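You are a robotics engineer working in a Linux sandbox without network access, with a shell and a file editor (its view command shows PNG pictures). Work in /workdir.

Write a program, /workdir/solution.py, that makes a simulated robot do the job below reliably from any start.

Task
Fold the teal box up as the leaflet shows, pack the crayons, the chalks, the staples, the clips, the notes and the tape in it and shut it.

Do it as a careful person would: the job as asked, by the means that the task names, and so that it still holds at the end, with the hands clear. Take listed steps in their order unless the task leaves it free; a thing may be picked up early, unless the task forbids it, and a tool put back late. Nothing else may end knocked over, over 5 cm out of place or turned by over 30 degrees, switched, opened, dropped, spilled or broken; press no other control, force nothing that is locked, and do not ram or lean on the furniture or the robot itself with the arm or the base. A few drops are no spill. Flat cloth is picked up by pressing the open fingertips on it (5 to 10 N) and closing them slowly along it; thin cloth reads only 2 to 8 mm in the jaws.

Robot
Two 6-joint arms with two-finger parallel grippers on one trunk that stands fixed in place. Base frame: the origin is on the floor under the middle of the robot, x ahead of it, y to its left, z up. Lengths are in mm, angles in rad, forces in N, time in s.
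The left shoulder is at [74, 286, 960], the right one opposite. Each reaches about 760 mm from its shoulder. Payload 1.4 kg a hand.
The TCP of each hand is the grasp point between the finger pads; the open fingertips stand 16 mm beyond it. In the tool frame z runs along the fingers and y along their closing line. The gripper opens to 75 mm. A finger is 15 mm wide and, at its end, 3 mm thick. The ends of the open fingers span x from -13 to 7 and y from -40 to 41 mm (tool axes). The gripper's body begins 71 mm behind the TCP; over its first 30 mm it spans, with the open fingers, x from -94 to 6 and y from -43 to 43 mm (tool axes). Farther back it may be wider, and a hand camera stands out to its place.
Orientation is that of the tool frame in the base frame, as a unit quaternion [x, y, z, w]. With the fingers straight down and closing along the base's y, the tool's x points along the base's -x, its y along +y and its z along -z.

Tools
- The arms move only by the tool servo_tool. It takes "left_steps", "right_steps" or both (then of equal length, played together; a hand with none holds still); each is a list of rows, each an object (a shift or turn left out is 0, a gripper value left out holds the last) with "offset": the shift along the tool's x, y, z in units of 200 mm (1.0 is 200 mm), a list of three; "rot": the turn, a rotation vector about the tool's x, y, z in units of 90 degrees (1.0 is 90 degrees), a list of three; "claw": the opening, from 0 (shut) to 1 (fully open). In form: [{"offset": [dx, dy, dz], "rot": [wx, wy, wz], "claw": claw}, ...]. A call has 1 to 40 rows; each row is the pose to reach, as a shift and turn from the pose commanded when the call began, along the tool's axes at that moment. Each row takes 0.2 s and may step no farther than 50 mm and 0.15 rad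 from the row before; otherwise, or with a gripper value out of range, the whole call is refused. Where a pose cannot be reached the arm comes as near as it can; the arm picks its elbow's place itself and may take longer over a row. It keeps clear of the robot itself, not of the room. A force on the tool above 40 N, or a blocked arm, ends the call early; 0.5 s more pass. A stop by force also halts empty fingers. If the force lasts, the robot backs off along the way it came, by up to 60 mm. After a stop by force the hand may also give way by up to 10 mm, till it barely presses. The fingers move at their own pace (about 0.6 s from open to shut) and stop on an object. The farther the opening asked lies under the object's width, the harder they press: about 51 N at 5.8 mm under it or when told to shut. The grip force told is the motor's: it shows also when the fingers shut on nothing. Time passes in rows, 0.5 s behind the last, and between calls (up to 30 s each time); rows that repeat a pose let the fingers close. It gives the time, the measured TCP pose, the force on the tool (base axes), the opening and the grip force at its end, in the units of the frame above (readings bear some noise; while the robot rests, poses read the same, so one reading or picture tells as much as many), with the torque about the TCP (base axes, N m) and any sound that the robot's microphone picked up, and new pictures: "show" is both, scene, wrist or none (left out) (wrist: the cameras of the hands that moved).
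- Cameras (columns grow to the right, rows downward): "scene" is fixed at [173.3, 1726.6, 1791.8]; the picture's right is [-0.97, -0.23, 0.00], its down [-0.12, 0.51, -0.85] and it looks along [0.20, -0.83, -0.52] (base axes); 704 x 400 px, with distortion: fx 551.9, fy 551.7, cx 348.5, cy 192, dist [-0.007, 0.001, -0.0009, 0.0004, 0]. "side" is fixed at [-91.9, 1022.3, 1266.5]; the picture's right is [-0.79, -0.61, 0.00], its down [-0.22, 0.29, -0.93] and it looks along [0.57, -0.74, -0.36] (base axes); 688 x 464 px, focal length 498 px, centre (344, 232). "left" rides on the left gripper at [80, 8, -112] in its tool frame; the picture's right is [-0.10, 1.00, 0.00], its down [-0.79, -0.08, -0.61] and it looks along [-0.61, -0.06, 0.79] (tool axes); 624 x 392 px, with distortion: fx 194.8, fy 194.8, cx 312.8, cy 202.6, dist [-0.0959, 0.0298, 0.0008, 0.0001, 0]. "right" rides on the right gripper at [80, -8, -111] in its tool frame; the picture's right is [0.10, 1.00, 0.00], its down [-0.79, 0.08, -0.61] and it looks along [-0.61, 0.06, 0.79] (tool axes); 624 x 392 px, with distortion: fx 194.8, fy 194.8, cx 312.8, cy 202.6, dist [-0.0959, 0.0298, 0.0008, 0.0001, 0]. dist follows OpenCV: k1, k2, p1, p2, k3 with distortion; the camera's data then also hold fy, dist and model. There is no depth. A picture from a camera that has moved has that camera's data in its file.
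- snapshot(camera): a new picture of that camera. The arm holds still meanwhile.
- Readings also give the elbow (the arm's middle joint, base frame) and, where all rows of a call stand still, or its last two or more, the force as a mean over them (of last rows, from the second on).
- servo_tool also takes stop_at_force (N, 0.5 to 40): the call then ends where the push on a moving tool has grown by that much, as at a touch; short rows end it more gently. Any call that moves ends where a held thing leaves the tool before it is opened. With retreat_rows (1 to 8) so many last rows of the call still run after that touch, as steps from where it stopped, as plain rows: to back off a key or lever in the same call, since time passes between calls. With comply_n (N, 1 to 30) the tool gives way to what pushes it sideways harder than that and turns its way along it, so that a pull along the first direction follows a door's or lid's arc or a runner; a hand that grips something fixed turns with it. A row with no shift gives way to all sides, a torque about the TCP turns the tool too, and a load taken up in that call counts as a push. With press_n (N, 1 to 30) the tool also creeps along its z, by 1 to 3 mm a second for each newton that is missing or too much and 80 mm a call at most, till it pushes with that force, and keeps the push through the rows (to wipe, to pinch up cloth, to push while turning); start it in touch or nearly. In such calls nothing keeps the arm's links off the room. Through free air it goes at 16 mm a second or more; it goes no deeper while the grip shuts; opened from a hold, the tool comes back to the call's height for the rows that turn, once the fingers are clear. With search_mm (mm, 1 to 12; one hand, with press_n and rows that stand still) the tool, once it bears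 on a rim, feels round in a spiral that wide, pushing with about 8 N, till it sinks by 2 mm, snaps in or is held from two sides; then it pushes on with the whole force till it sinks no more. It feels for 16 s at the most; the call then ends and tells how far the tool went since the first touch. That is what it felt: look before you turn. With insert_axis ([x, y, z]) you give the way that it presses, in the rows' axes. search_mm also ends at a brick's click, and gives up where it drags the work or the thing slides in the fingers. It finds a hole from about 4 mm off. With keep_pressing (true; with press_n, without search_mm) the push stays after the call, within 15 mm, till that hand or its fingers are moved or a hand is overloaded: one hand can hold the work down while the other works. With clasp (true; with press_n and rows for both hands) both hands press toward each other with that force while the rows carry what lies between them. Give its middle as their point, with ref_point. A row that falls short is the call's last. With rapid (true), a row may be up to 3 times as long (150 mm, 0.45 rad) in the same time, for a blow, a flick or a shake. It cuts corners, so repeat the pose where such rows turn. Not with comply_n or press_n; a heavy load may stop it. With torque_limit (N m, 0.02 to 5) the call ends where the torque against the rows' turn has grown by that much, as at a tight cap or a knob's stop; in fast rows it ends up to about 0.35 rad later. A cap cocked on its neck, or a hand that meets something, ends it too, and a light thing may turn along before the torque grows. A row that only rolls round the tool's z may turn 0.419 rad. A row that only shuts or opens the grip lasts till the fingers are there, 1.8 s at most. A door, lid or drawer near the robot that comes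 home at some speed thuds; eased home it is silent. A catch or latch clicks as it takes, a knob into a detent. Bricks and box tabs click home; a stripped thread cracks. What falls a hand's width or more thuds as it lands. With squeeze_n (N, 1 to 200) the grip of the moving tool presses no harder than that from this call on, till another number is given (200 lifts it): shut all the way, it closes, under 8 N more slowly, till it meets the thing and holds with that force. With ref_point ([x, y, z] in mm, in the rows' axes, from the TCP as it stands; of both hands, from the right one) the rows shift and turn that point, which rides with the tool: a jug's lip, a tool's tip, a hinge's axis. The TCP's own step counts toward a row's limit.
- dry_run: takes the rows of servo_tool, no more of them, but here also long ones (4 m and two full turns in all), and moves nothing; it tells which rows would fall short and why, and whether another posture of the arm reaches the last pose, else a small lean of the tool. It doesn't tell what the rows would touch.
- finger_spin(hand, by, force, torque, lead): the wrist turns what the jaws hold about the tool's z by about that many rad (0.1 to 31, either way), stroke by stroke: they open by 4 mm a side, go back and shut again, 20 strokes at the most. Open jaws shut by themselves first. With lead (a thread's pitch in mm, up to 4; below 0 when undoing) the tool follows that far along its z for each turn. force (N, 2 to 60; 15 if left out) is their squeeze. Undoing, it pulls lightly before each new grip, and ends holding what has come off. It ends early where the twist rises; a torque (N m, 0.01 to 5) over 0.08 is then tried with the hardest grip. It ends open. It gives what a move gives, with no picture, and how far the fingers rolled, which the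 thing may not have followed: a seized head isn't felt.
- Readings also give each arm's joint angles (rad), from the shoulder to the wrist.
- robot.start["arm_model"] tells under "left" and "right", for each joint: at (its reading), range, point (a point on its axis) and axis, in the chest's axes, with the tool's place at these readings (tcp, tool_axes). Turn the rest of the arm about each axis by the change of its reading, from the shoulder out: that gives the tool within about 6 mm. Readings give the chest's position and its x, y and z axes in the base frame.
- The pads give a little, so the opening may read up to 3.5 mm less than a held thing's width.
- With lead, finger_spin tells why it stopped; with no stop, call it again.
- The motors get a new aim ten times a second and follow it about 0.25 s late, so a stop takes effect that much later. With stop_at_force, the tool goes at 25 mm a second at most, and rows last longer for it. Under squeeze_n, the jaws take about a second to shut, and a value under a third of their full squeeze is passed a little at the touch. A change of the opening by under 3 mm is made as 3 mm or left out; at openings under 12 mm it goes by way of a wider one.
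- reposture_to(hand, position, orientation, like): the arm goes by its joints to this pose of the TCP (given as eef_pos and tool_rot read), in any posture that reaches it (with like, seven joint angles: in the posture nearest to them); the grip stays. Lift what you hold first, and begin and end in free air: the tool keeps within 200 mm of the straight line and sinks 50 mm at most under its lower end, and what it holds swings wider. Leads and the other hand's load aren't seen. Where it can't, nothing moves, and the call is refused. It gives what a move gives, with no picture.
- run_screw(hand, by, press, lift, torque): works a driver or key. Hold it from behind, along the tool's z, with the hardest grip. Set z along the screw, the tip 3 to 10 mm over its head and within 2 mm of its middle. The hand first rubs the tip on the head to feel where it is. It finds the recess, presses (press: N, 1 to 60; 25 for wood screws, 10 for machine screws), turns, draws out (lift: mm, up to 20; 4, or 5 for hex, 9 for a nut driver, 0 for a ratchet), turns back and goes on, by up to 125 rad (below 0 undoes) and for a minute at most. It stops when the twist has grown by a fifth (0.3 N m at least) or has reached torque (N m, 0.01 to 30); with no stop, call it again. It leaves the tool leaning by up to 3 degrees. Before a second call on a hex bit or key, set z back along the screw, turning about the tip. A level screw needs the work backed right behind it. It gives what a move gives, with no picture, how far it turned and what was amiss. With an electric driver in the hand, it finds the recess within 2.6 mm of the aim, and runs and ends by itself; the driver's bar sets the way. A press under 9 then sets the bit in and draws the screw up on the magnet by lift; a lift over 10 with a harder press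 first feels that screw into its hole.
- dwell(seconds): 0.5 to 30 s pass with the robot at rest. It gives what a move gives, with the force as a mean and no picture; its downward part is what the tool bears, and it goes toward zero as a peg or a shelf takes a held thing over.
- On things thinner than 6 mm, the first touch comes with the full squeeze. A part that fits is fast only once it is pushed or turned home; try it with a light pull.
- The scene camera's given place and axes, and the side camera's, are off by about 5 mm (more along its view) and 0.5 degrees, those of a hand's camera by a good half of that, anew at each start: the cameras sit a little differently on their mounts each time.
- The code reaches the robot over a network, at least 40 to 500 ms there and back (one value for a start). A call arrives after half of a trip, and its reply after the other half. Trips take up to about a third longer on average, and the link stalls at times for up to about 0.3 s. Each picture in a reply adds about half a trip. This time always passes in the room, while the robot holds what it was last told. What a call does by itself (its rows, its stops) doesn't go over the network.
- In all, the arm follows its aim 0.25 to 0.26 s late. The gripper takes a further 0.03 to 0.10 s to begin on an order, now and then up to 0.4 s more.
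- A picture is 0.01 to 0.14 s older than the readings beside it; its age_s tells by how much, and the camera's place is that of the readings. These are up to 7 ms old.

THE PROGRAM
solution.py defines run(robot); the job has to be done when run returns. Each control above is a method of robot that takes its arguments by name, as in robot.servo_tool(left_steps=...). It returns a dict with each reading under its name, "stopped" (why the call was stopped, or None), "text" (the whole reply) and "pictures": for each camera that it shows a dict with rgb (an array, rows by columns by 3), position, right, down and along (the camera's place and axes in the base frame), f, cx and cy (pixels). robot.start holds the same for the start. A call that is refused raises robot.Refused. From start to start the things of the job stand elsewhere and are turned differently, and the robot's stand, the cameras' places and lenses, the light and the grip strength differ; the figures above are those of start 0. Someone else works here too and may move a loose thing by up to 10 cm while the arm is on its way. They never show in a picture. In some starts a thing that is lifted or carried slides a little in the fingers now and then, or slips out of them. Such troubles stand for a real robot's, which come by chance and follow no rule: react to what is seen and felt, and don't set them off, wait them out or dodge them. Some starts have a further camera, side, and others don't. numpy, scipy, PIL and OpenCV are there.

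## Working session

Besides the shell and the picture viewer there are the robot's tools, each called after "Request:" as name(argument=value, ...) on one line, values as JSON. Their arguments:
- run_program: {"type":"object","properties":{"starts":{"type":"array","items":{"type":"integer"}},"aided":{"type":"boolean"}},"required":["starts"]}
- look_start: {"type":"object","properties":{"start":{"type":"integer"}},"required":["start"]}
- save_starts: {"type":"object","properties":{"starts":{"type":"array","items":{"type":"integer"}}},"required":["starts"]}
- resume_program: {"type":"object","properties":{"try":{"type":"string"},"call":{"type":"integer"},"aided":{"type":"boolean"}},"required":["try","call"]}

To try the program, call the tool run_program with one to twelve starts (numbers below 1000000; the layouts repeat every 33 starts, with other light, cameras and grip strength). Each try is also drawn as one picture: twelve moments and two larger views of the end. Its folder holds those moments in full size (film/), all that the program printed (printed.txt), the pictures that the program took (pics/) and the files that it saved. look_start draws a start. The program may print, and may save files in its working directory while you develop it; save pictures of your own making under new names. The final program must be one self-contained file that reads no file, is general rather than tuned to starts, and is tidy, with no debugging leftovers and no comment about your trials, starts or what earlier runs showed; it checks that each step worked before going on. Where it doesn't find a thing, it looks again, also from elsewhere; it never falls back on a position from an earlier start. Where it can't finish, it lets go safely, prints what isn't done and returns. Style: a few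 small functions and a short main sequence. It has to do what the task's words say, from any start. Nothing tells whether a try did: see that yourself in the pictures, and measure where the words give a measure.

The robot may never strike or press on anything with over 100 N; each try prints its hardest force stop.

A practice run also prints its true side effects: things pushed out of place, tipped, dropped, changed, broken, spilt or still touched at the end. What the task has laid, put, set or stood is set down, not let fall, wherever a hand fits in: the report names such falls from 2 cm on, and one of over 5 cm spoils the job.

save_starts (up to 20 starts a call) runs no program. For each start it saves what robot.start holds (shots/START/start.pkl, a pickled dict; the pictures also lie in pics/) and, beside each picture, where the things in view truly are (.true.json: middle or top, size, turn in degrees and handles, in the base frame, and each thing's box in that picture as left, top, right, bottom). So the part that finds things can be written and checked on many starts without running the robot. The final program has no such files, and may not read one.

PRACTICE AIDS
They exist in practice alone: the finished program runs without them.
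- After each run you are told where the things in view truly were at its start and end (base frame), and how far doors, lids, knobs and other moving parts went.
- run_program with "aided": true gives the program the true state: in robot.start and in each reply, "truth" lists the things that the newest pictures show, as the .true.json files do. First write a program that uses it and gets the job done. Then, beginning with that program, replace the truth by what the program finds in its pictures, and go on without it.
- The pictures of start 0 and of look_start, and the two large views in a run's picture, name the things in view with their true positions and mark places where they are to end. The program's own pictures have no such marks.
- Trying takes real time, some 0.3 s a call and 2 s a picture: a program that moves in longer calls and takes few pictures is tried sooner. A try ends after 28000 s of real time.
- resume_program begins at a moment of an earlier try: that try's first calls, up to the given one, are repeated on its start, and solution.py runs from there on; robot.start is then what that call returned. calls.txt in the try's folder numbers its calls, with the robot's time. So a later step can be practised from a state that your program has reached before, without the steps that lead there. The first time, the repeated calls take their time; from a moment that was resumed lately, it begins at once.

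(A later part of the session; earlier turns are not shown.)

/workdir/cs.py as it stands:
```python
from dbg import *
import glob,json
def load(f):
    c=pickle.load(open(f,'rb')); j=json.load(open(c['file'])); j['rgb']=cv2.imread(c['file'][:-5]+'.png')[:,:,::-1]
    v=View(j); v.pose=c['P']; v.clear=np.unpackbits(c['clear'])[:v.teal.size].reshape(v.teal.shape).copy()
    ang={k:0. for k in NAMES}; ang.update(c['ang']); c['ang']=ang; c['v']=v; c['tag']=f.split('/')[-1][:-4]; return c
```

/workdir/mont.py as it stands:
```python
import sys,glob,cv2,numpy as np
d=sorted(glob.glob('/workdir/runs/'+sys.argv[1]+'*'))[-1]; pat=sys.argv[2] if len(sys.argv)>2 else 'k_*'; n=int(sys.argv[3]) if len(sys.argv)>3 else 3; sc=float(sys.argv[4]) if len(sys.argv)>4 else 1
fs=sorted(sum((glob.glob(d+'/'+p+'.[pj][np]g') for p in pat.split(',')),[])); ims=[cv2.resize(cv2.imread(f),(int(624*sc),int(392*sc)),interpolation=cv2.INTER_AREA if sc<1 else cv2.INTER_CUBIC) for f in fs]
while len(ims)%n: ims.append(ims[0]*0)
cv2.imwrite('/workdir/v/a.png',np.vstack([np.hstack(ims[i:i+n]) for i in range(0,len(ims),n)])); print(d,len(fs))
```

```bash
cd /workdir; python3 mont.py 089_start3 'k_850*,k_854*,k_857*,k_859*,k_861*,k_868*' 3 1; cat src_087/j_lid.py
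```

```text
# ---------------------------------------------------------------- the lid

AJAR = 68
LOWERING = [(60, 4, 35, 2, -0.3), (75, 6, 70, 3, 0.5), (88, 8, 70, 3.6, 1.5), (90, 15, 70, 4.5, 2.5), (90, 26, 70, 3.4, 2.8),
            (90, 40, 70, 2.4, 3), (90, 55, 70, 1.6, 3.4), (90, AJAR, 70, 1.2, 3.6)]
TUCKING = [([(-71, 75, 3, 1), (-66, 72, 6, 1), (-60, 72, 8, 0), (-58, 73, 12, 0)], AJAR, 10, 12),
           ([(-58, 62, 12, 0)], 75, 10, 18), ([(-59, 55, 12, 0)], 80, 10, 22), ([(-62, 55, 3, 0), (-75, 56, 0, 0)], 82, 4, 22)]


def on_lid(job, hand, wall, lid, gap):
    """The pose in which the leading finger of a hand turned like this touches the lid's outer face at these angles."""
    frame = job.panel('lid', {'back wall': wall, 'lid': lid})
    along, normal = frame[:3, 1], frame[:3, 2]
    slope = max(np.arctan2(-hand[:3, 2] @ normal, -hand[:3, 2] @ along) + 0.2, 0)
    tip = apply(frame, [0, 253 - 52 * np.cos(slope), -52 * np.sin(slope)])
    return shift(*tip + hand[:3, 1] * np.sign(hand[1, 1]) * (gap / 2 + 3)) @ hand


def at_upper_tip(point, hand, behind=17):
    """The pose with the upper fingertip at a point, and the gap that leaves the lower one so far behind it."""
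    up = hand[:3, 1] * np.sign(hand[2, 1])
    gap = behind / up[1]
    return shift(*point - up * gap / 2) @ hand, gap


def lid_ways(job):
    hands = [turn(Y, tilt) @ pointing((0, 0, 0), -90, 90 - AJAR, roll) for tilt in (-15, 0, 15) for roll in (-90, 90)]
    poses = np.array([[on_lid(job, hand, 25, 0, 0), on_lid(job, hand, 75, 6, 70), on_lid(job, hand, 90, AJAR, 70)] for hand in hands])
    pushers = [at_upper_tip(np.array([0, -62, 50]), pointing((0, 0, 0), 90 + yaw, 68, roll))[0]
               for yaw in (-20, -10, 0, 10, 20) for roll in (-90, 90)]
    return Ways(hands, poses, 60 * abs(poses[:, 0, 0, 2]) ** 2, floor_points([-60, 50]), np.array(pushers), 12)


def lid_aims(job, hand, rows):
    """Aims on the lid from rows of the wall's and the lid's angle, the gap, and the push forward and down."""
    return [Aim(job.frame @ on_lid(job, turn(X, max(lid - AJAR, 0)) @ hand, wall, lid, gap), gap,
                job.frame[:3, :3] @ [0, -forward, -down]) for wall, lid, gap, forward, down in rows]


def front_aims(job, jaws, rows):
    """Aims at the box's front from rows of the upper fingertip's y and z, and the push back and down."""
    spots = [at_upper_tip(np.array([0, y, z]), jaws) for y, z, _, _ in rows]
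    return [Aim(job.frame @ spot, gap, job.frame[:3, :3] @ [0, back, -down])
            for (spot, gap), (_, _, back, down) in zip(spots, rows)]


def lower_lid(job, arm, hand):
    """Bring the back wall up and the lid over till it is ajar, while the other hand holds the front; gives its turn."""
    wall, lid = job.angles['back wall'], job.angles['lid']
    rising = [(wall - 6, lid, 0, 0, 0), (wall + 10, lid + 1, 0, 0.5, -0.5)]
    rising += [(row[0], max(row[1], min(lid + row[0] - wall, AJAR)), *row[2:]) for row in LOWERING if row[0] > wall + 10]
    pusher = job.other(arm)
    obstacles = job.raised(FLAP, {'back wall': 90, 'lid': 55})
    jaws = pose(best_hold(job, arm, lid_aims(job, hand, rising), job.frame @ lid_ways(job).held, obstacles)[:3, :3])
    spot, gap = at_upper_tip(np.array([0, -71, 48]), turn(X, -10) @ jaws, 8)
    park(job, arm)
    hover(job, pusher, spot, gap)
    press(job, pusher, spot)
    job.move(pusher, [Aim(None, None, job.frame[:3, :3] @ [0, 6, -15])], step=3)
    job.travel(arm, lid_aims(job, hand, rising)[0].pose @ shift(0, 0, -60), 0)
    job.move(arm, lid_aims(job, hand, rising), step=12)
    job.move(arm, lid_aims(job, hand, [(90, AJAR, 70, 3, 10)]), step=6)
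    trace(job, arm, f'iron {(arm.tip() - arm.goal)[:3, 3] @ job.frame[:3, :3]}')
    job.move(pusher, job.aims([spot, shift(0, -8, 5) @ spot, shift(0, -40, 8) @ spot])
             + front_aims(job, jaws, [(-112, 105, 0, 0)]), step=15)
    return jaws


def tuck_in(job, arm, hand, jaws):
    """Bend the tuck in with the other hand's upper fingertip, lower the lid behind the front wall and press it home."""
    pusher = job.other(arm)
    job.move(pusher, front_aims(job, jaws, [(-86, 92, 0, 0), (-77, 79, 0, 0)]), step=10)
    for rows, lid, forward, down in TUCKING:
        job.play({pusher: pusher.line(front_aims(job, jaws, rows), 3),
                  arm: arm.line(lid_aims(job, hand, [(90, lid, 70, forward, down)]), 3)})
        trace(job, pusher, f'tuck {(pusher.tip() - pusher.goal)[:3, 3] @ job.frame[:3, :3]}')
    job.move(pusher, front_aims(job, jaws, [(-110, 65, 0, 0), (-120, 130, 0, 0)]), step=15)
    job.move(arm, lid_aims(job, hand, [(90, 88, 70, 3, 24)] + [(90, 94, 70, 3, 24)] * 4), step=3)
    trace(job, arm, 'home')
    job.move(arm, lid_aims(job, hand, [(90, 90, 70, 0, 0)]))
    job.move(arm, [Aim(shift(0, 0, 8) @ arm.goal), Aim(shift(0, 0, 160) @ arm.goal)], step=15)


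def shut_lid(job):
    """Shut the lid, and see that it stays down."""
    tuck = job.angles['tuck']
    for _ in range(4):
        arrange(job, [lid_ways(job)])
        arm, hand = choose(job, lid_ways(job))
        attempt(job, lambda: tuck_in(job, arm, hand, lower_lid(job, arm, hand)))
        job.wait(15)
        review(job, [{'lid': lid, 'back wall': wall, 'tuck': 90 if min(lid, wall) > 75 else tuck}
                     for lid in range(6, 91, 6) for wall in range(29, 90, 6)])
        if min(job.angles['lid'], job.angles['back wall']) > 81:
            return
    raise Failed('the lid would not stay shut')Traceback (most recent call last):
  File "/workdir/mont.py", line 5, in <module>
    cv2.imwrite('/workdir/v/a.png',np.vstack([np.hstack(ims[i:i+n]) for i in range(0,len(ims),n)])); print(d,len(fs))
                                   ~~~~~~~~~^^^^^^^^^^^^^^^^^^^^^^^^^^^^^^^^^^^^^^^^^^^^^^^^^^^^^^
    return _nx.concatenate(arrs, 0, dtype=dtype, casting=casting)
           ~~~~~~~~~~~~~~~^^^^^^^^^^^^^^^^^^^^^^^^^^^^^^^^^^^^^^^
ValueError: need at least one array to concatenate
```

View /workdir/v/a.png

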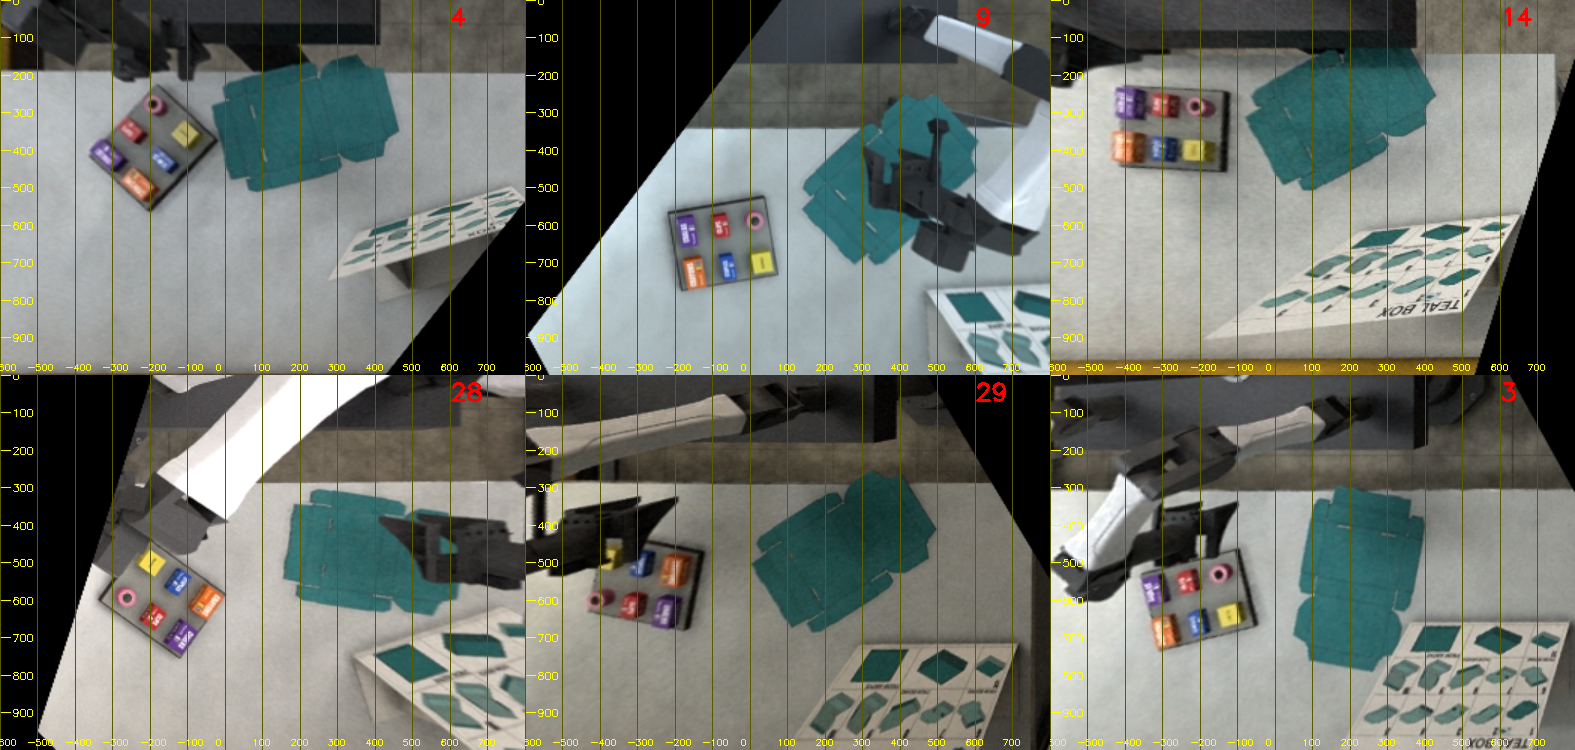

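```bash
cd /workdir; sed -i "s|^d=sorted(glob.glob('/workdir/runs/'+sys.argv\[1\]+'\*'))\[-1\]|d=(glob.glob('/workdir/runs/'+sys.argv[1])+sorted(glob.glob('/workdir/runs/'+sys.argv[1]+'*'))[-1:])[0]|" mont.py; python3 mont.py 089_start3 'k_850*,k_854*,k_857*,k_859*,k_861*,k_868*' 3 1; ls runs | grep -E "^0(6[6-9]|7|8[0-3])" | tr '\n' ' '; for r in 083 082 069 068; do echo "-- $r"; cut -c1-220 runs/$r*/printed.txt | tail -22; done
```

```text
/workdir/runs/089_start3 6
066_start15 067_start15 068_start15 069_start15 070_start15 071_start15 072_start15 073_start15 074_start0 074_start11 074_start4 074_start8 075_start15 076_start15 077_start15 078_start15 079_start15 080_start15 081_start15 082_start15 083_start15 -- 083
753 wait r [   2.6 -128.8  107.1] F [ 0.6  0.6 -1.2] o 48.0 wt:88 fw:89 lid:92 lf:88 iw:91 bw:87 lfe:90 lbe:89 box 364,46,741 -16 t0
755 seel BAD 0.85/0.11 d[-0.  0. -0.] fw:90 wt:90 iw:90 bw:90 lid:85 tuck:90 rs:90 rfe:90 rbe:91 rw:95 ls:90 lfe:90 lbe:91 lw:88 | wt:88 fw:89 lid:92 lf:88 iw:91 bw:87 lbe:89 rbe:89 box 364,46,741 -16 t0
758 seel BAD 0.96/0.14 d[-0.  0. -0.] fw:90 wt:90 iw:90 bw:90 lid:88 tuck:90 rs:90 rfe:90 rbe:91 rw:95 ls:90 lfe:90 lbe:91 lw:88 | wt:88 fw:89 lf:88 iw:91 lid:92 bw:87 llw:88 lbe:89 box 364,46,741 -16 t0
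761 seel BAD 0.80/0.14 d[-0.  0. -0.] fw:90 wt:90 iw:90 bw:90 lid:84 tuck:90 rs:90 rfe:90 rbe:91 rw:95 ls:90 lfe:90 lbe:91 lw:88 | wt:88 fw:89 lf:88 lid:92 iw:91 bw:87 llw:88 lbe:89 box 364,46,741 -16 t0
764 seel BAD 0.87/0.11 d[-0.  0. -0.] fw:90 wt:90 iw:90 bw:90 lid:89 tuck:90 rs:90 rfe:90 rbe:91 rw:95 ls:90 lfe:90 lbe:91 lw:88 | wt:88 fw:89 lf:88 iw:91 lid:92 bw:87 llw:88 lbe:89 box 364,46,741 -16 t0
767 seel BAD 0.77/0.15 d[-0.  0. -0.] fw:90 wt:90 iw:90 bw:90 lid:88 tuck:90 rs:90 rfe:90 rbe:91 rw:95 ls:90 lfe:90 lbe:91 lw:88 | wt:88 fw:89 lf:88 iw:91 lid:92 rlw:94 rs:90 llw:88 box 364,46,741 -16 t0
770 seel BAD 0.95/0.12 d[-0.  0. -0.] fw:90 wt:90 iw:90 bw:90 lid:87 tuck:90 rs:90 rfe:90 rbe:91 rw:95 ls:90 lfe:90 lbe:91 lw:88 | wt:88 fw:89 lf:88 iw:91 lid:92 rlw:94 rs:90 llw:88 box 364,46,741 -16 t0
773 seel BAD 0.63/0.14 d[-0.  0. -0.] fw:90 wt:90 iw:90 bw:90 lid:85 tuck:90 rs:90 rfe:90 rbe:91 rw:95 ls:90 lfe:90 lbe:91 lw:88 | wt:88 fw:89 lf:88 iw:91 lid:92 rlw:94 rs:90 llw:88 box 364,46,741 -16 t0
Traceback (most recent call last):
  File "solution.py", line 20, in run
    job.angles.update({'back wall':90,'lid':90,'tuck':90}); look(job,W,{'lid':(30,92)}); mark(job)
                                                            ~~~~^^^^^^^^^^^^^^^^^^^^^^^
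  File "/workdir/sol.py", line 777, in look
    overview(job, arm, spans)
    ~~~~~~~~^^^^^^^^^^^^^^^^^
  File "/workdir/sol.py", line 770, in overview
    raise Failed('the box was lost from sight')
sol.Failed: the box was lost from sight
-- 082
694 set [-2.2 -1.3  2.7] r [57.8  0.1  9.1] F [0.2 1.3 6.3] o 49.6 
== 698 
   right choose 2
   locate tape 0.3 [ 641. -222.   62.] [0.3]
703 touch [-2.9  0.  -1.1] r [ 346.4 -189.8   11.7] F [-4.1 -1.5  8.2] o 66.7 
711 set [-2.1 -1.   1.1] r [57.9  3.  27.1] F [-0.2 -2.3  4.7] o 42.8 
== 715 
   left choose 19
   right choose hold [  3.1 -70.5  27.6] [-0.3  0.9 -0.4] hands 92 walls 12 room 0.40
726 half [0.4 3.9 5.2] l [ 0.4 37.5 69.5] F [-0.5  3.6  8.8] o 69.8 wt:87 fw:91 iw:92 lid:67 lf:70 bw:91 lbe:90 rbe:90 box 364,47,741 -16 t0
728 iron [-0.4  3.4  3.8] [ -0.2 -21.7 -52.7] l [-0.4 37.  68.1] F [ 0.   7.7 14.6] o 69.8 wt:89 fw:90 iw:90 lid:67 lf:70 bw:91 lbe:90 rbe:90 box 364,47,741 -16 t0
730 gone r [   2.4 -121.6   80.1] F [ 1.8  0.2 -0.8] o 48.0 lid:68 bw:91 lf:68 wt:89 fw:89 iw:90 lbe:90 rbe:90 box 364,46,741 -16 t0
== 730 
732 ready r [  2.6 -91.4  65.6] F [-0.8 -1.1  2. ] o 48.0 lid:68 lf:68 wt:89 fw:89 iw:90 bw:91 lbe:90 rbe:90 box 364,46,741 -16 t0
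734 [-76.  77.   0.   0.] [-0.4 -0.6  0. ] W [-0.4  2.8  2.9] r [  2.7 -85.   55. ] F [-1.3 -1.4  1.3] o 48.0 wt:89 lid:69 lf:73 fw:89 iw:90 bw:91 lbe:90 rbe:90 box 364,46,741 -16 t0
736 [-71.  73.   3.   1.] [1.  1.7 0. ] W [-0.7  1.8  3. ] r [  4.1 -78.   51. ] F [-0.5 -3.   2.6] o 48.0 wt:89 fw:89 lid:69 lf:90 iw:90 bw:91 lbe:90 rbe:90 box 364,46,741 -16 t0
738 [-66.  70.   6.   0.] [1.8 3.3 4.6] W [-1.   1.2  2.8] r [  4.9 -70.9  52.6] F [-2.9 -6.5  2. ] o 48.0 wt:89 fw:89 lf:105 iw:90 lid:69 bw:91 lbe:90 rbe:90 box 364,46,741 -16 t0
740 [-60.  69.   8.   0.] [ 1.4 -0.8 -1.3] W [-0.9  0.3  3.2] r [  4.5 -69.1  44.8] F [-2.3 -9.7  2.3] o 48.0 wt:89 fw:89 iw:90 lid:69 lf:110 bw:91 lbe:90 rbe:90 box 364,46,741 -16 t0
742 [-58  66  12   1] [ 0.8 -1.7 -6.1] W [-0.7 -0.8  3.3] r [  3.9 -68.2  37.5] F [ -1.4 -12.9   1. ] o 48.4 wt:89 fw:90 iw:90 lid:69 lf:113 bw:91 lbe:93 rbe:93 box 364,46,741 -16 t0
744 [-58  58  12   3] [ 1.6 -1.  -7.9] W [-0.6 -0.6  3.2] r [  4.7 -67.5  27.7] F [ -2.5 -13.    6.1] o 48.0 fw:89 iw:90 wt:89 lid:68 lf:99 bw:91 lbe:100 rbe:100 box 364,46,741 -16 t0
746 [-58  50  12   6] [ 2.3 -1.7 -1.5] W [-0.6 -0.6  3.2] r [  5.4 -68.2  26.1] F [ -1.1 -15.7   9.9] o 47.7 fw:89 iw:90 wt:89 lid:68 lf:96 bw:91 lbe:106 rbe:106 box 364,46,741 -16 t0
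== 746 
-- 069
610 raise r [ -55.3 -107.9   55.4] F [ 1.1  1.8 -0.4] o 5.9 lid:72 lf:91 lfe:90 wt:86 fw:89 iw:93 llw:88 bw:90 box 422,218,741 -16 t0
612 push r [-55.3 -82.4  61.3] F [-1.4 -2.5 -0.4] o 0.0 lid:72 lfe:90 lf:91 wt:86 fw:89 iw:93 llw:88 ls:90 box 422,218,741 -16 t0
614 push r [-55.8 -66.   62.3] F [-0.6 -4.4  0.6] o 0.0 lid:72 lf:104 lfe:90 wt:86 iw:93 fw:89 llw:88 ls:90 box 422,218,741 -17 t0
616 push r [-55.8 -57.5  61.8] F [-2.2 -5.4  0.4] o 0.0 lid:72 lf:116 lfe:90 wt:86 iw:93 fw:89 llw:88 ls:90 box 423,219,741 -18 t0
618 in r [-54.3 -54.5  60.7] F [-0.2 -0.7 -0.8] o 0.0 lid:88 wt:86 lf:92 lfe:90 iw:93 fw:89 llw:88 ls:90 box 423,223,741 -21 t0
620 out r [ -55.5 -152.8   98.6] F [1.5 3.9 0. ] o 0.0 lid:88 wt:86 lf:92 iw:93 fw:89 lfe:90 llw:88 ls:90 box 423,223,741 -21 t0
== 620 
622 shut r [ -55.9 -153.6   97.6] F [ 0.9  2.4 -1.1] o 0.0 lid:92 wt:86 lf:92 iw:93 fw:89 lfe:90 llw:88 ls:90 box 423,223,741 -21 t0
624 shut r [ -55.9 -153.6   97.6] F [0.6 2.2 0. ] o 0.0 lid:92 wt:86 lf:91 iw:93 fw:89 lfe:90 llw:88 ls:90 box 423,223,741 -21 t0
626 shut r [ -55.9 -153.5   98. ] F [ 1.6  1.5 -0.5] o 0.0 lid:92 wt:86 lf:91 iw:93 fw:89 lfe:90 llw:88 ls:90 box 423,223,741 -21 t0
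== 627 
629 up r [ -55.3 -154.4   97.4] F [ 0.6  1.3 -0.8] o 0.0 lid:92 wt:86 lf:90 iw:93 fw:89 lfe:90 llw:88 ls:90 box 423,222,741 -21 t0
631 up r [ -55.3 -154.4   97.4] F [ 0.7  2.  -0.7] o 0.0 lid:86 lf:91 wt:86 iw:93 fw:89 lfe:90 llw:88 bw:86 box 425,221,741 -21 t0
633 up r [ -55.5 -154.8   97.7] F [1.5 1.4 0.4] o 0.0 lf:91 lid:60 llw:88 wt:86 rlw:94 lfe:90 fw:89 bw:74 box 423,218,741 -21 t0
-- 068
   left choose 13
   right choose hold [-55.  -71.9  47.1] [-0.   0.5 -0.9] hands 59 walls 21 room 0.20
598 seer ok 0.88/0.04 d[-0.6  2.7 -2.5] fw:90 wt:90 iw:90 bw:33 tuck:90 rs:90 rfe:90 rbe:89 rw:95 ls:90 lfe:90 lbe:91 lw:88 | wt:86 lfe:90 fw:89 iw:93 ls:90 llw:87 lbe:88 rs:91 box 423,220,741 -17 t0
603 stop r [-54.7 -71.4  47.8] F [-0.8 -7.3 15.8] o 5.6 lfe:90 wt:86 fw:90 iw:93 ls:90 lbe:88 llw:87 rs:91 box 424,222,741 -17 t0
608 shut r [ -55.3 -107.9   55.4] F [ 1.   2.8 -1.1] o 5.9 lid:74 lf:91 lfe:90 wt:86 fw:89 iw:93 llw:88 bw:91 box 422,218,741 -16 t0
== 608 
610 push r [-54.8 -82.8  55.2] F [-1.4 -3.3 -0.7] o 0.0 lid:74 lfe:90 lf:91 wt:86 fw:89 iw:93 llw:88 ls:90 box 422,218,741 -16 t0
612 push r [-54.3 -73.4  56.8] F [-0.9 -5.6  0.6] o 0.0 lid:74 lfe:90 lf:92 wt:86 fw:89 iw:93 llw:88 ls:90 box 422,218,741 -16 t0
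614 push r [-54.3 -71.4  56. ] F [ -0.9 -10.    2.1] o 0.0 lid:74 lfe:90 lf:93 wt:86 fw:91 iw:93 llw:88 ls:90 box 422,218,741 -16 t0
616 in r [-54.  -71.4  55.9] F [-0.8 -7.8  0.7] o 0.0 lid:74 lfe:90 lf:94 wt:86 fw:90 iw:93 llw:88 ls:90 box 422,218,741 -16 t0
618 out r [ -55.2 -153.1   98.2] F [ 0.6  2.4 -1. ] o 0.0 lid:74 lf:92 wt:86 iw:93 fw:89 llw:88 lfe:90 bw:91 box 422,218,741 -16 t0
== 618 
620 shut r [ -55.6 -154.3   97.5] F [ 0.6  0.2 -0.4] o 0.0 lid:74 lf:92 wt:86 iw:93 fw:89 llw:88 lfe:90 bw:91 box 422,218,741 -16 t0
622 shut r [ -55.6 -154.3   97.5] F [ 0.4  1.9 -0.1] o 0.0 lid:74 lf:92 wt:86 iw:93 fw:89 llw:88 lfe:90 bw:91 box 422,218,741 -16 t0
624 shut r [ -55.6 -154.3   97.5] F [ 0.3  1.3 -0.6] o 0.0 lid:74 lf:92 wt:88 iw:91 fw:89 llw:88 lfe:90 bw:90 box 422,218,741 -16 t0
== 625 
627 up r [ -54.9 -154.7   97.5] F [ 0.9  2.1 -1.1] o 0.0 lid:74 lf:92 wt:92 iw:87 fw:89 llw:88 lfe:90 bw:90 box 423,217,741 -17 t0
629 up r [ -55.2 -155.2   97.3] F [0.5 1.5 0.6] o 0.0 lid:74 lf:92 wt:92 iw:87 fw:89 llw:88 bw:90 lfe:90 box 424,216,741 -16 t0
631 up r [ -55.2 -155.2   97.3] F [ 0.8  1.3 -1.4] o 0.0 lid:62 lf:92 llw:88 wt:92 lfe:90 bw:82 rlw:94 iw:87 box 423,209,741 -16 t0
```

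View /workdir/v/a.png

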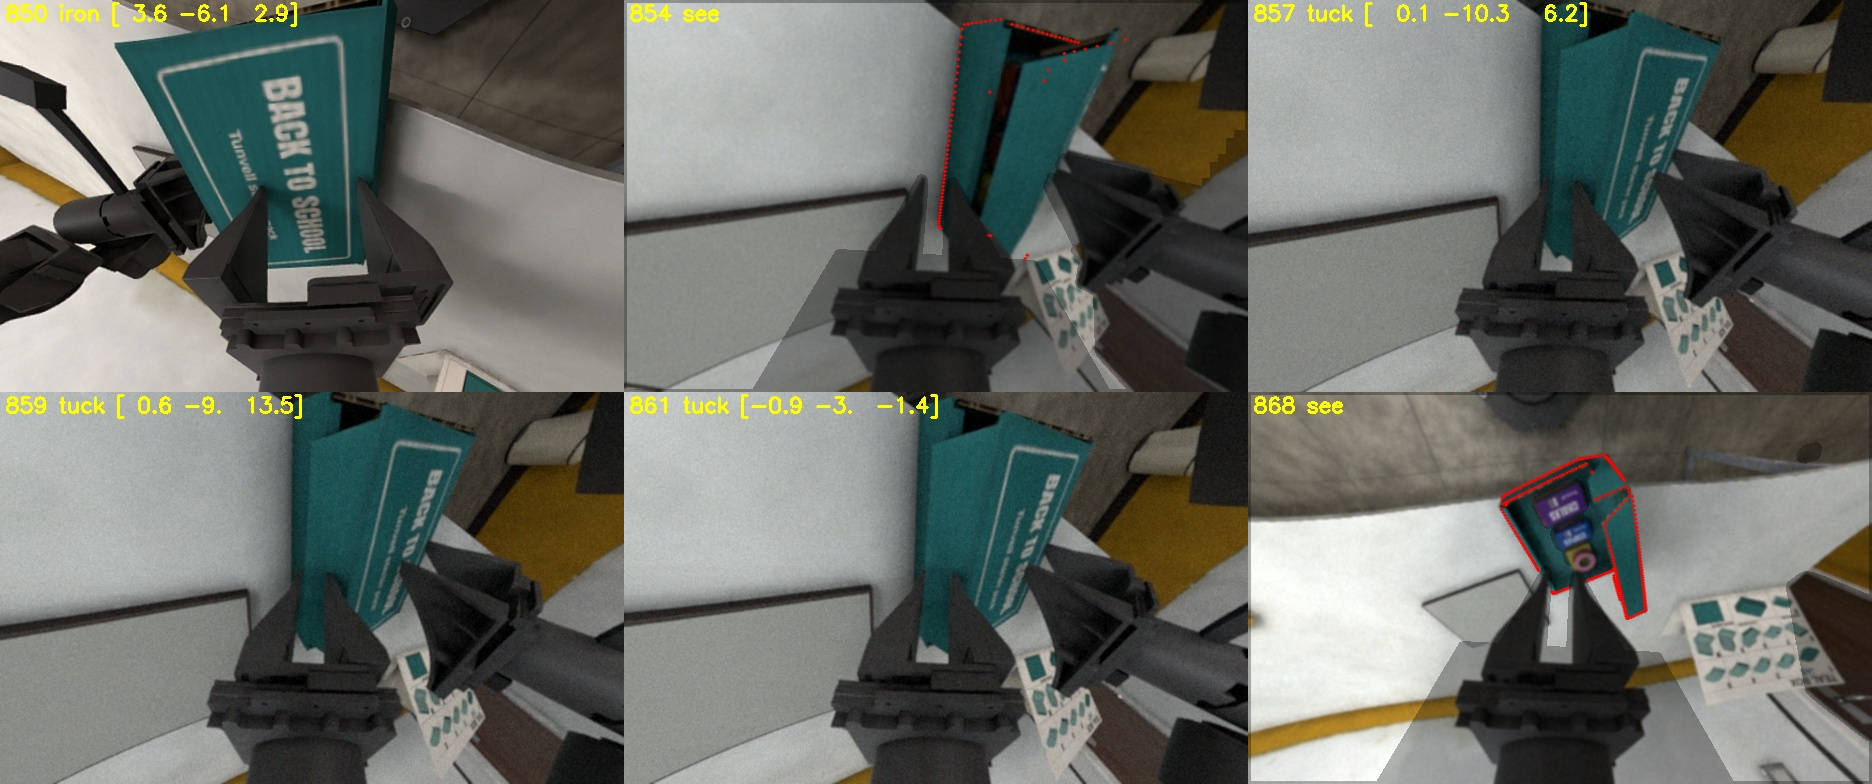

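```bash
cd /workdir; grep -n -E "iron|tuck \[|home|shut_lid" runs/087_start8/log.txt | cut -c1-230 | head -14; head -12 runs/083*/printed.txt | cut -c1-220; cat runs/083*/solution.py; cat harness.py; head -3 runs/083*/calls.txt; tail -2 runs/082*/calls.txt
```

```text
509:#### 1026 shut_lid
514:1038 iron [ 2.9 -3.2  4. ] l [ 2.9 30.4 68.2] F [ 0.2  3.  15.1] o 69.6 wt:88 fw:91 lid:66 iw:91 lf:67 bw:91 lfe:91 rfe:90 box 326,44,741 -1 t0
515:1042 tuck [-1.  -2.4 10.1] r [  2.1 -68.9  60.7] F [ -0.5 -13.6   2.9] o 48.2 lf:83 wt:88 lid:76 fw:90 iw:91 bw:88 rfe:90 lfe:90 box 326,44,741 -1 t0
516:1044 tuck [-1.  -0.8 17.4] r [  2.1 -67.3  57. ] F [ -3.5 -15.2   6.2] o 48.8 lf:74 wt:88 lid:80 fw:90 iw:91 bw:87 rfe:90 lfe:90 box 326,45,741 -1 t0
517:1046 tuck [2.4 1.2 8.5] r [  5.5 -66.3  41.1] F [ -1.  -10.1   2.1] o 48.6 lf:51 wt:88 fw:90 iw:91 lid:84 bw:91 rfe:90 lfe:90 box 326,46,741 0 t0
518:1048 tuck [1.3 0.  4.3] r [  4.4 -83.5  38. ] F [-2.6  1.1  1.9] o 48.0 lf:46 wt:88 fw:89 lid:84 iw:91 bw:91 rfe:90 lfe:90 box 326,46,741 0 t0
519:1051 home l [ 3.6 26.7 53.7] F [ 1.7  8.8 28.4] o 69.2 lid:88 bw:91 lf:2 wt:88 rbe:90 lbe:90 iw:91 rlw:103 box 326,46,741 0 t0
532:1085 iron [ 3.  -9.8  7.2] l [ 3.  23.8 71.5] F [-0.6  3.1 14.4] o 70.0 wt:88 fw:90 lid:73 iw:91 lf:25 bw:88 lfe:90 rfe:90 box 326,46,741 0 t0
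533:1089 tuck [-2.3 -0.4 -0.8] r [ -0.8 -66.9  50.8] F [  0.1 -10.6   1.1] o 46.4 lf:24 wt:88 fw:90 iw:91 lid:87 bw:91 lfe:90 rfe:90 box 326,46,741 0 t0
534:1091 tuck [-0.4  0.3 -1.8] r [  1.1 -66.2  38.9] F [ -2.3 -10.7   1. ] o 46.4 lf:24 wt:88 fw:90 iw:91 lid:87 bw:91 rfe:90 lfe:90 box 326,46,741 0 t0
535:1093 tuck [1.8 1.1 0.6] r [  3.3 -66.4  34.2] F [-1.6 -9.3  1.8] o 46.4 lf:23 wt:88 fw:90 iw:91 lid:87 bw:91 rfe:90 lfe:90 box 326,47,741 0 t0
536:1095 tuck [ 1.1 -0.5 -0.9] r [  2.6 -84.   33.7] F [-1.   0.7 -1.7] o 46.0 lf:19 fw:90 wt:88 lid:87 iw:91 bw:91 rfe:90 lfe:90 box 326,47,741 0 t0
537:1098 home l [ 3.4 18.2 52. ] F [ 0.8  6.  26.9] o 69.8 lid:90 bw:90 lf:-22 wt:88 iw:91 rbe:90 rlw:103 fw:89 box 326,47,741 0 t0
550:1132 iron [-2.7 -4.5  2.5] l [-2.7 29.1 66.7] F [ 0.9  1.9 15.9] o 69.8 wt:88 fw:90 lid:81 iw:91 bw:86 rfe:90 lfe:90 box 326,47,741 0 t0
733 [-58  73  12   0] [ 1.4 -1.8 -1.4] W [-0.5 -0.   3.2] [-0.6  9.7 17.3] r [  4.5 -68.3  49.2] F [ -1.7 -13.4   1. ] o 48.0 wt:89 fw:90 iw:90 lid:68 lf:112 bw:91 lfe:90 lbe:93 box 364,46,741 -16 t0
735 [-58  62  12   0] [ 0.7 -1.9 -5.4] W [-0.9  0.3  3.4] [-1.3  9.9 20.1] r [  3.8 -68.4  34.2] F [ -1.5 -12.2   0.7] o 48.0 wt:89 fw:89 iw:90 lf:118 lid:76 bw:91 lfe:90 lbe:94 box 364,46,741 -16 t0
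737 [-58  53  12   0] [ 1.4 -1.  -2.3] W [-0.4  0.2  3.6] [-0.5 10.4 24.9] r [  4.5 -67.5  28.3] F [ -1.6 -13.4   3. ] o 47.1 fw:89 iw:90 wt:89 lf:129 lid:82 bw:91 lfe:90 lbe:94 box 364,46,741 -16 t0
739 [-75  55   0   0] [-2.3 -1.1 -1.6] W [-1.2  3.3  2.4] [-0.5  1.7 24.4] r [  0.8 -84.6  31. ] F [ 0.5  1.3 -1.3] o 48.0 fw:89 wt:88 iw:91 lf:94 lid:84 bw:90 lfe:90 lbe:90 box 364,46,741 -16 t0
== 740 
742 home [-0.8  0.8 25.9] r [   2.  -129.1  106.8] F [-0.7  0.4 -1.2] o 48.0 lid:95 bw:87 lbe:89 wt:88 rbe:89 llw:88 lf:85 fw:89 box 364,46,741 -16 t0
744 home [-0.7  7.  27.1] r [   2.  -129.1  106.8] F [ 0.4  0.6 -2.2] o 48.0 lid:92 bw:91 lbe:90 wt:88 rbe:90 lf:88 llw:88 fw:89 box 364,46,741 -16 t0
747 off r [   2.6 -128.8  107.1] F [ 0.6  0.6 -1.2] o 48.0 wt:88 lid:92 fw:89 lf:88 iw:91 bw:87 lfe:90 lbe:89 box 364,46,741 -16 t0
749 wait r [   2.6 -128.8  107.1] F [ 0.6  0.6 -1.2] o 48.0 wt:88 fw:89 lid:92 lf:88 iw:91 bw:87 lfe:90 lbe:89 box 364,46,741 -16 t0
751 wait r [   2.6 -128.8  107.1] F [ 0.6  0.6 -1.2] o 48.0 wt:88 fw:89 lid:92 lf:88 iw:91 bw:87 lfe:90 lbe:89 box 364,46,741 -16 t0
753 wait r [   2.6 -128.8  107.1] F [ 0.6  0.6 -1.2] o 48.0 wt:88 fw:89 lid:92 lf:88 iw:91 bw:87 lfe:90 lbe:89 box 364,46,741 -16 t0
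755 seel BAD 0.85/0.11 d[-0.  0. -0.] fw:90 wt:90 iw:90 bw:90 lid:85 tuck:90 rs:90 rfe:90 rbe:91 rw:95 ls:90 lfe:90 lbe:91 lw:88 | wt:88 fw:89 lid:92 lf:88 iw:91 bw:87 lbe:89 rbe:89 box 364,46,741 -16 t0
import sys; sys.path.insert(0,'/workdir')
from dbg import *
def run(robot):
    job=begin(robot,('082_start15',730)); rb=job.robot
    W=getattr(job,job.lid[0]); H=job.other(W); hand,jaws=job.lid[1:]
    def both(row,lid,fw,down):
        job.play({H:H.line(front_aims(job,jaws,row),3),W:W.line(lid_aims(job,hand,[(90,lid,70,fw,down)]),3)})
        trace(job,H,f'{np.round(row[-1])} {(H.tip()-H.goal)[:3,3]@job.frame[:3,:3]} W {(W.tip()-W.goal)[:3,3]@job.frame[:3,:3]} {W.force@job.frame[:3,:3]}')
    job.move(H,front_aims(job,jaws,[(-86,92,0,0),(-77,79,0,0)]),step=10)
    both([(-71,75,3,1),(-66,72,6,1),(-60,72,8,0),(-58,73,12,0)],AJAR,10,12)
    both([(-58,62,12,0)],75,10,18)
    both([(-58,53,12,0)],82,10,22)
    both([(-62,53,3,0),(-75,55,0,0)],82,4,22)
    job.move(H,front_aims(job,jaws,[(-110,65,0,0),(-120,130,0,0)]),step=15)
    mark(job)
    for lid in (88,94):
        job.move(W,lid_aims(job,hand,[(90,lid,70,3,24)]),step=3); trace(job,H,f'home {W.force@job.frame[:3,:3]}')
    job.move(W,lid_aims(job,hand,[(90,90,70,0,0)])); job.move(W,[Aim(shift(0,0,8)@W.goal),Aim(shift(0,0,100)@W.goal)]); trace(job,H,'off')
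    for i in range(3): rb.dwell(seconds=25); trace(job,H,'wait')
    job.angles.update({'back wall':90,'lid':90,'tuck':90}); look(job,W,{'lid':(30,92)}); mark(job)
import os; os.environ["OMP_NUM_THREADS"]=os.environ["OPENBLAS_NUM_THREADS"]="1"
import sys; sys.path.insert(0,'/workdir')
from dbg import *
def run(robot): full(robot)
1 4.7 s servo_tool
2 6.0 s dwell
3 6.3 s snapshot
745 1594.0 s servo_tool
746 1594.4 s snapshot
```

```bash
cd /workdir; for s in 0 1 3 4 5 9 14 17 28 30; do echo $s $(head -1 runs/089_start$s/printed.txt | cut -c1-200) pics $(grep -c snapshot runs/089_start$s/calls.txt) $(tail -1 runs/089_start$s/calls.txt); done; ls -l --time-style=full-iso runs/089_start3/st_*.pkl | awk '{print $7,$9}' | sort | sed 's/\.[0-9]* runs.089_start3\// /' | tr '\n' ';'; cat b2.py mock.py mockall.py
```

```text
0 04:16:52 pics 179 733 1741.8 s servo_tool
1 04:15:20 pics 104 452 1137.7 s servo_tool
3 04:15:29 pics 245 973 2671.1 s servo_tool
4 04:17:07 pics 213 875 1954.0 s servo_tool
5 04:18:41 pics 295 1132 2394.9 s reposture_to
9 04:16:35 pics 287 1148 2972.9 s servo_tool
14 04:16:59 pics 112 437 1045.6 s servo_tool
17 04:15:33 pics 111 497 1238.3 s servo_tool
28 04:18:41 pics 24 83 230.2 s reposture_to
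30 04:15:22 pics 123 461 1098.2 s servo_tool
04:19:23 st_46.pkl;04:20:44 st_64.pkl;04:21:53 st_80.pkl;04:23:42 st_100.pkl;04:25:21 st_120.pkl;04:26:30 st_138.pkl;04:27:41 st_154.pkl;04:29:28 st_174.pkl;04:31:52 st_207.pkl;04:34:32 st_241.pkl;04:36:55 st_267.pkl;04:40:05 st_299.pkl;04:40:47 st_310.pkl;04:43:26 st_344.pkl;04:46:06 st_376.pkl;04:49:47 st_420.pkl;04:52:29 st_455.pkl;04:53:40 st_471.pkl;04:55:29 st_491.pkl;04:57:24 st_521.pkl;04:59:09 st_551.pkl;05:01:00 st_581.pkl;05:01:59 st_597.pkl;05:03:42 st_617.pkl;05:06:05 st_645.pkl;05:06:59 st_661.pkl;05:08:03 st_677.pkl;05:10:29 st_703.pkl;05:12:59 st_736.pkl;05:14:34 st_758.pkl;05:15:41 st_777.pkl;05:16:46 st_796.pkl;05:17:54 st_815.pkl;05:19:19 st_838.pkl;05:23:07 st_874.pkl;05:25:53 st_906.pkl;05:28:52 st_938.pkl;05:31:22 st_970.pkl;"""multi-view check of examine's logic on recorded sequences"""
from cs import *
import dbg
class J:
    pass
def seq(run,ns,name,prev,gain=60,joint=None):
    cs=[load(f'cases/{run}_{n:03d}.pkl') for n in ns]; j=J(); j.frame=cs[0]['before']; j.angles=dict(cs[-1]['ang']); true=dict(j.angles); j.misfit=np.zeros(15)
    j.angles[name]=prev
    if 'side' in name:
        for e in NAMES:
            if PANELS[e][0]==name and j.angles[e]<8: j.angles[e]=0
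    G=joint or outcomes(j,name,max(prev-12,-60*('ear' in name)),min(prev+gain,108)); j.angles.update(G[len(G)//2]); sc=np.zeros(len(G)); f=np.array([g[name] for g in G]); out=[]
    for c in cs:
        j.local=lambda a:inv(j.frame)@c['tip']; t0=time.time()
        t=dbg._measure(j,None,c['v'],G,sc)
        if t is None: out.append('BAD'); continue
        sc=t; out.append(' '.join(f'{j.angles[k]:.0f}' for k in G[0])+f' by {sc.max()-sc[abs(f-f[sc.argmax()])>10].max():.0f} ({time.time()-t0:.1f}s)')
    print(run,name,[true[k] for k in G[0]],out,flush=True)
seq('085_start9',[182,185,188,191,194,197],'right side',22)
seq('085_start9',[185,188,191,194,197],'right side',22,100)
seq('085_start9',[123,126,129],'left side',60)
seq('085_start8',[202,205,208,211,214,217,220],'right side',80)
seq('085_start8',[150,153],'left side',60)
seq('085_start1',[158,161],'left side',60)
seq('085_start1',[176,179,182,185,188,191],'left side',60)
seq('085_start1',[73,76],'right side',0)
seq('085_start0',[260,263],'left front ear',5,160)
seq('085_start0',[240,243],'left front ear',-36,160)
seq('085_start0',[217,220,223],'right side',83)
seq('085_start0',[356,359,362,365,368],'front wall',30,joint=[{'front wall':w,'wall top':t,'inner wall':t/4} for w in range(20,80,5) for t in range(0,80,8)])
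"""kinematic stand-in for smoke tests"""
from dbg import *
import dv,copy
class Mock:
    class Refused(Exception): pass
    def __init__(s,n,state=None):
        s.start=pickle.load(open(f'/workdir/shots/{n}/start.pkl','rb')); s.A={h:Arm(s.start,h) for h in ('left','right')}
        b=dv.truth(n)['teal box']; s.B=on_table(*b['centre'][:2],b['yaw']); s.ang={k:0 for k in NAMES}; s.start['truth']=list(dv.truth(n).values()); s.rows=0; s.rays=None
    def reply(s,pics={}):
        r={'text':'','stopped':None,'pictures':pics}
        for h,a in s.A.items():
            r.update({h+'_joint angles':np.insert(a.read,2,0),h+'_opening':a.opening,h+'_wrist_force':[0,0,0],h+'_torque':[0,0,0],h+'_gripper_force':0,h+'_eef_pos':a.command[:3,3],h+'_tool_rot':Rotation.from_matrix(a.command[:3,:3]).as_quat()})
        return r
    def servo_tool(s,left_steps=None,right_steps=None,**k):
        for h,R in (('left',left_steps),('right',right_steps)):
            if not R: continue
            a=s.A[h]; assert len(R)<=40; P=a.command; s.rows+=len(R)
            for r in R:
                T=a.command@pose(rot(np.array(r['rot'])*np.pi/2),np.array(r['offset'])*200); d,g=apart(P,T); assert d<=50 and g<=8.59,(d,g); assert 0<=r['claw']<=1; P=T; q=a.solve((P@shift(0,0,16))[None])[0][0]; a.read=np.clip(a.read,q-STICTION,q+STICTION)
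            a.command=P; a.opening=max(R[-1]['claw']*75,getattr(s,'width',2.5))
        return s.reply()
    def sync(s,job):
        s.job=job; s.B=job.frame; s.ang=dict(job.angles); s.A={a.name:copy.deepcopy(a) for a in job.arms}
    def reposture_to(s,**k): return s.reply()
    def dwell(s,seconds): return s.reply()
    def snapshot(s,camera):
        p=dict(s.start['pictures'][camera])
        if camera in s.A:
            a=s.A[camera]; T=a.tip()@a.mount; p.update(position=T[:3,3],right=T[:3,0],down=T[:3,1],along=T[:3,2])
        v=View(p); H,W=v.teal.shape; px=np.mgrid[:H:2,:W:2].reshape(2,-1).T[:,::-1]
        d,t=cast(inv(v.pose)@s.B@panel_frames(s.ang),v.rays(px)); im=np.where(t[:,None],[25,85,85],np.where(d[:,None]<1e8,[60,45,30],110)).reshape(H//2,W//2,3)
        p['rgb']=cv2.resize(im.astype(np.uint8),(W,H),interpolation=cv2.INTER_NEAREST); return {'text':'','stopped':None,'pictures':{camera:p}}
def oracle(job,arm,guesses=({},),patient=True):
    job.travel(arm,viewpoint(job,arm,guesses,[]))
    if 'lid' in guesses[0]: job.angles.update({'lid':90,'back wall':88,'tuck':90})
    for k in list(guesses[0])[:1]:
        if k=='lid': break
        a=job.angles[k]; job.angles[k]=78 if 'ear' in k else 45 if k in('back wall','lid') else 32 if k=='front wall' else 22 if a<8 else 65 if a<50 else 94
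        if 'side' in k and job.angles[k]>80:
            for e in ('front','back'): job.angles[k.split()[0]+f' {e} ear']=-44
def fast():
    import dbg
    sol.measure=dbg.measure=lambda *a,**k:np.zeros(1); sol.examine=oracle; TRACE[0]=0; sol.Rig.picture=lambda s,a:None; sol.mark=dbg.mark=lambda *a:None
    sol.is_packed=lambda *a:True; sol.sight=lambda j,a,n,g:[j.travel(a,j.things[n]@shift(0,0,60)@g,75),setattr(j.robot.rb,'width',THINGS[n].size[1]-1)]; put=sol.put; sol.put=lambda j,*a:[put(j,*a),setattr(j.robot.rb,'width',2.5)]
if __name__=='__main__':
    fast()
    import solution,os; os.makedirs('/tmp/m',exist_ok=True); os.chdir('/tmp/m'); m=Mock(int(sys.argv[1])); solution.run(m); print('rows',m.rows)
"""planner check on layouts with the kinematic mock"""
from mock import *
import mock,io,contextlib,os
fast()
def prep(n):
    m=Mock(n); job=begin(m); job.frame=m.B; T=dv.truth(n)
    job.things={k:shift(*T[k]['centre'][:2],BOARD)@turn(Z,T[k]['yaw']) for k in THINGS if k in T}
    job.board=np.mean([f[:3,3] for f in job.things.values()],0); o=T.get('order board') or {'centre':np.mean([T[k]['centre'] for k in THINGS if k in T],0),'yaw':T['crayons']['yaw']}; v=View(m.start['pictures']['scene'])
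    try: e=EDGES[n]
    except: map_table(job,[v]); e=job.edge
    stub_map(job,e,(*o['centre'][:2],o['yaw']),(e+345,380))
    return m,job
EDGES={4:188,9:340,14:145,28:285,30:330,29:288,3:305,1:250}
if __name__=='__main__':
  os.makedirs('/tmp/m',exist_ok=True); os.chdir('/tmp/m')
  for n in map(int,sys.argv[1:]):
    m,job=prep(n); T0=time.process_time(); out=[f'{n} e{job.edge:.0f} {place_of(job.frame).round()}']
    def tr(j,a,tag,*k):
        if tag.startswith('choose hold'): 
            w=tag.split(); out.append(f'{a.name[0].upper()}{w[-7]}({w[-5]},{w[-3]},{w[-1]})')
        elif tag=='drawn': out.append('drawn')
        elif tag.startswith('choose way'): pass
        elif tag.startswith('choose'): out.append(a.name[0]+tag.split()[1])
        elif tag.startswith('arrange'): out.append('>'+','.join(tag.split('[')[1].replace(']','').replace('.','').split())+'='+','.join(tag.split('[')[2].split(']')[0].replace('.','').split())+'x'*tag.split('hops')[1].count('),')+f'@{time.process_time()-T0:.0f}')
    sol.trace=tr; sol.is_shut=lambda *a:True
    rk=sol.rock_in
    def rock(j,*a): j.clicks=2; rk(j,*a); j.robot.rb.width=2.5
    sol.rock_in=rock
    for st in (fold_sides,fold_front,lock_wall,fold_back,pack_all,shut_lid):
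        pickle.dump(job,open(f'/tmp/m/job_{n}_{st.__name__}.pkl','wb')); out.append('|'); m.width=8.7 if st is lock_wall else 2.5; t0=time.process_time()
        try: st(job)
        except Exception as e:
            import traceback; out.append(traceback.format_exc()[-600:]); break
    sol.rock_in=rk
    print(*out,'rows',m.rows,flush=True)
```

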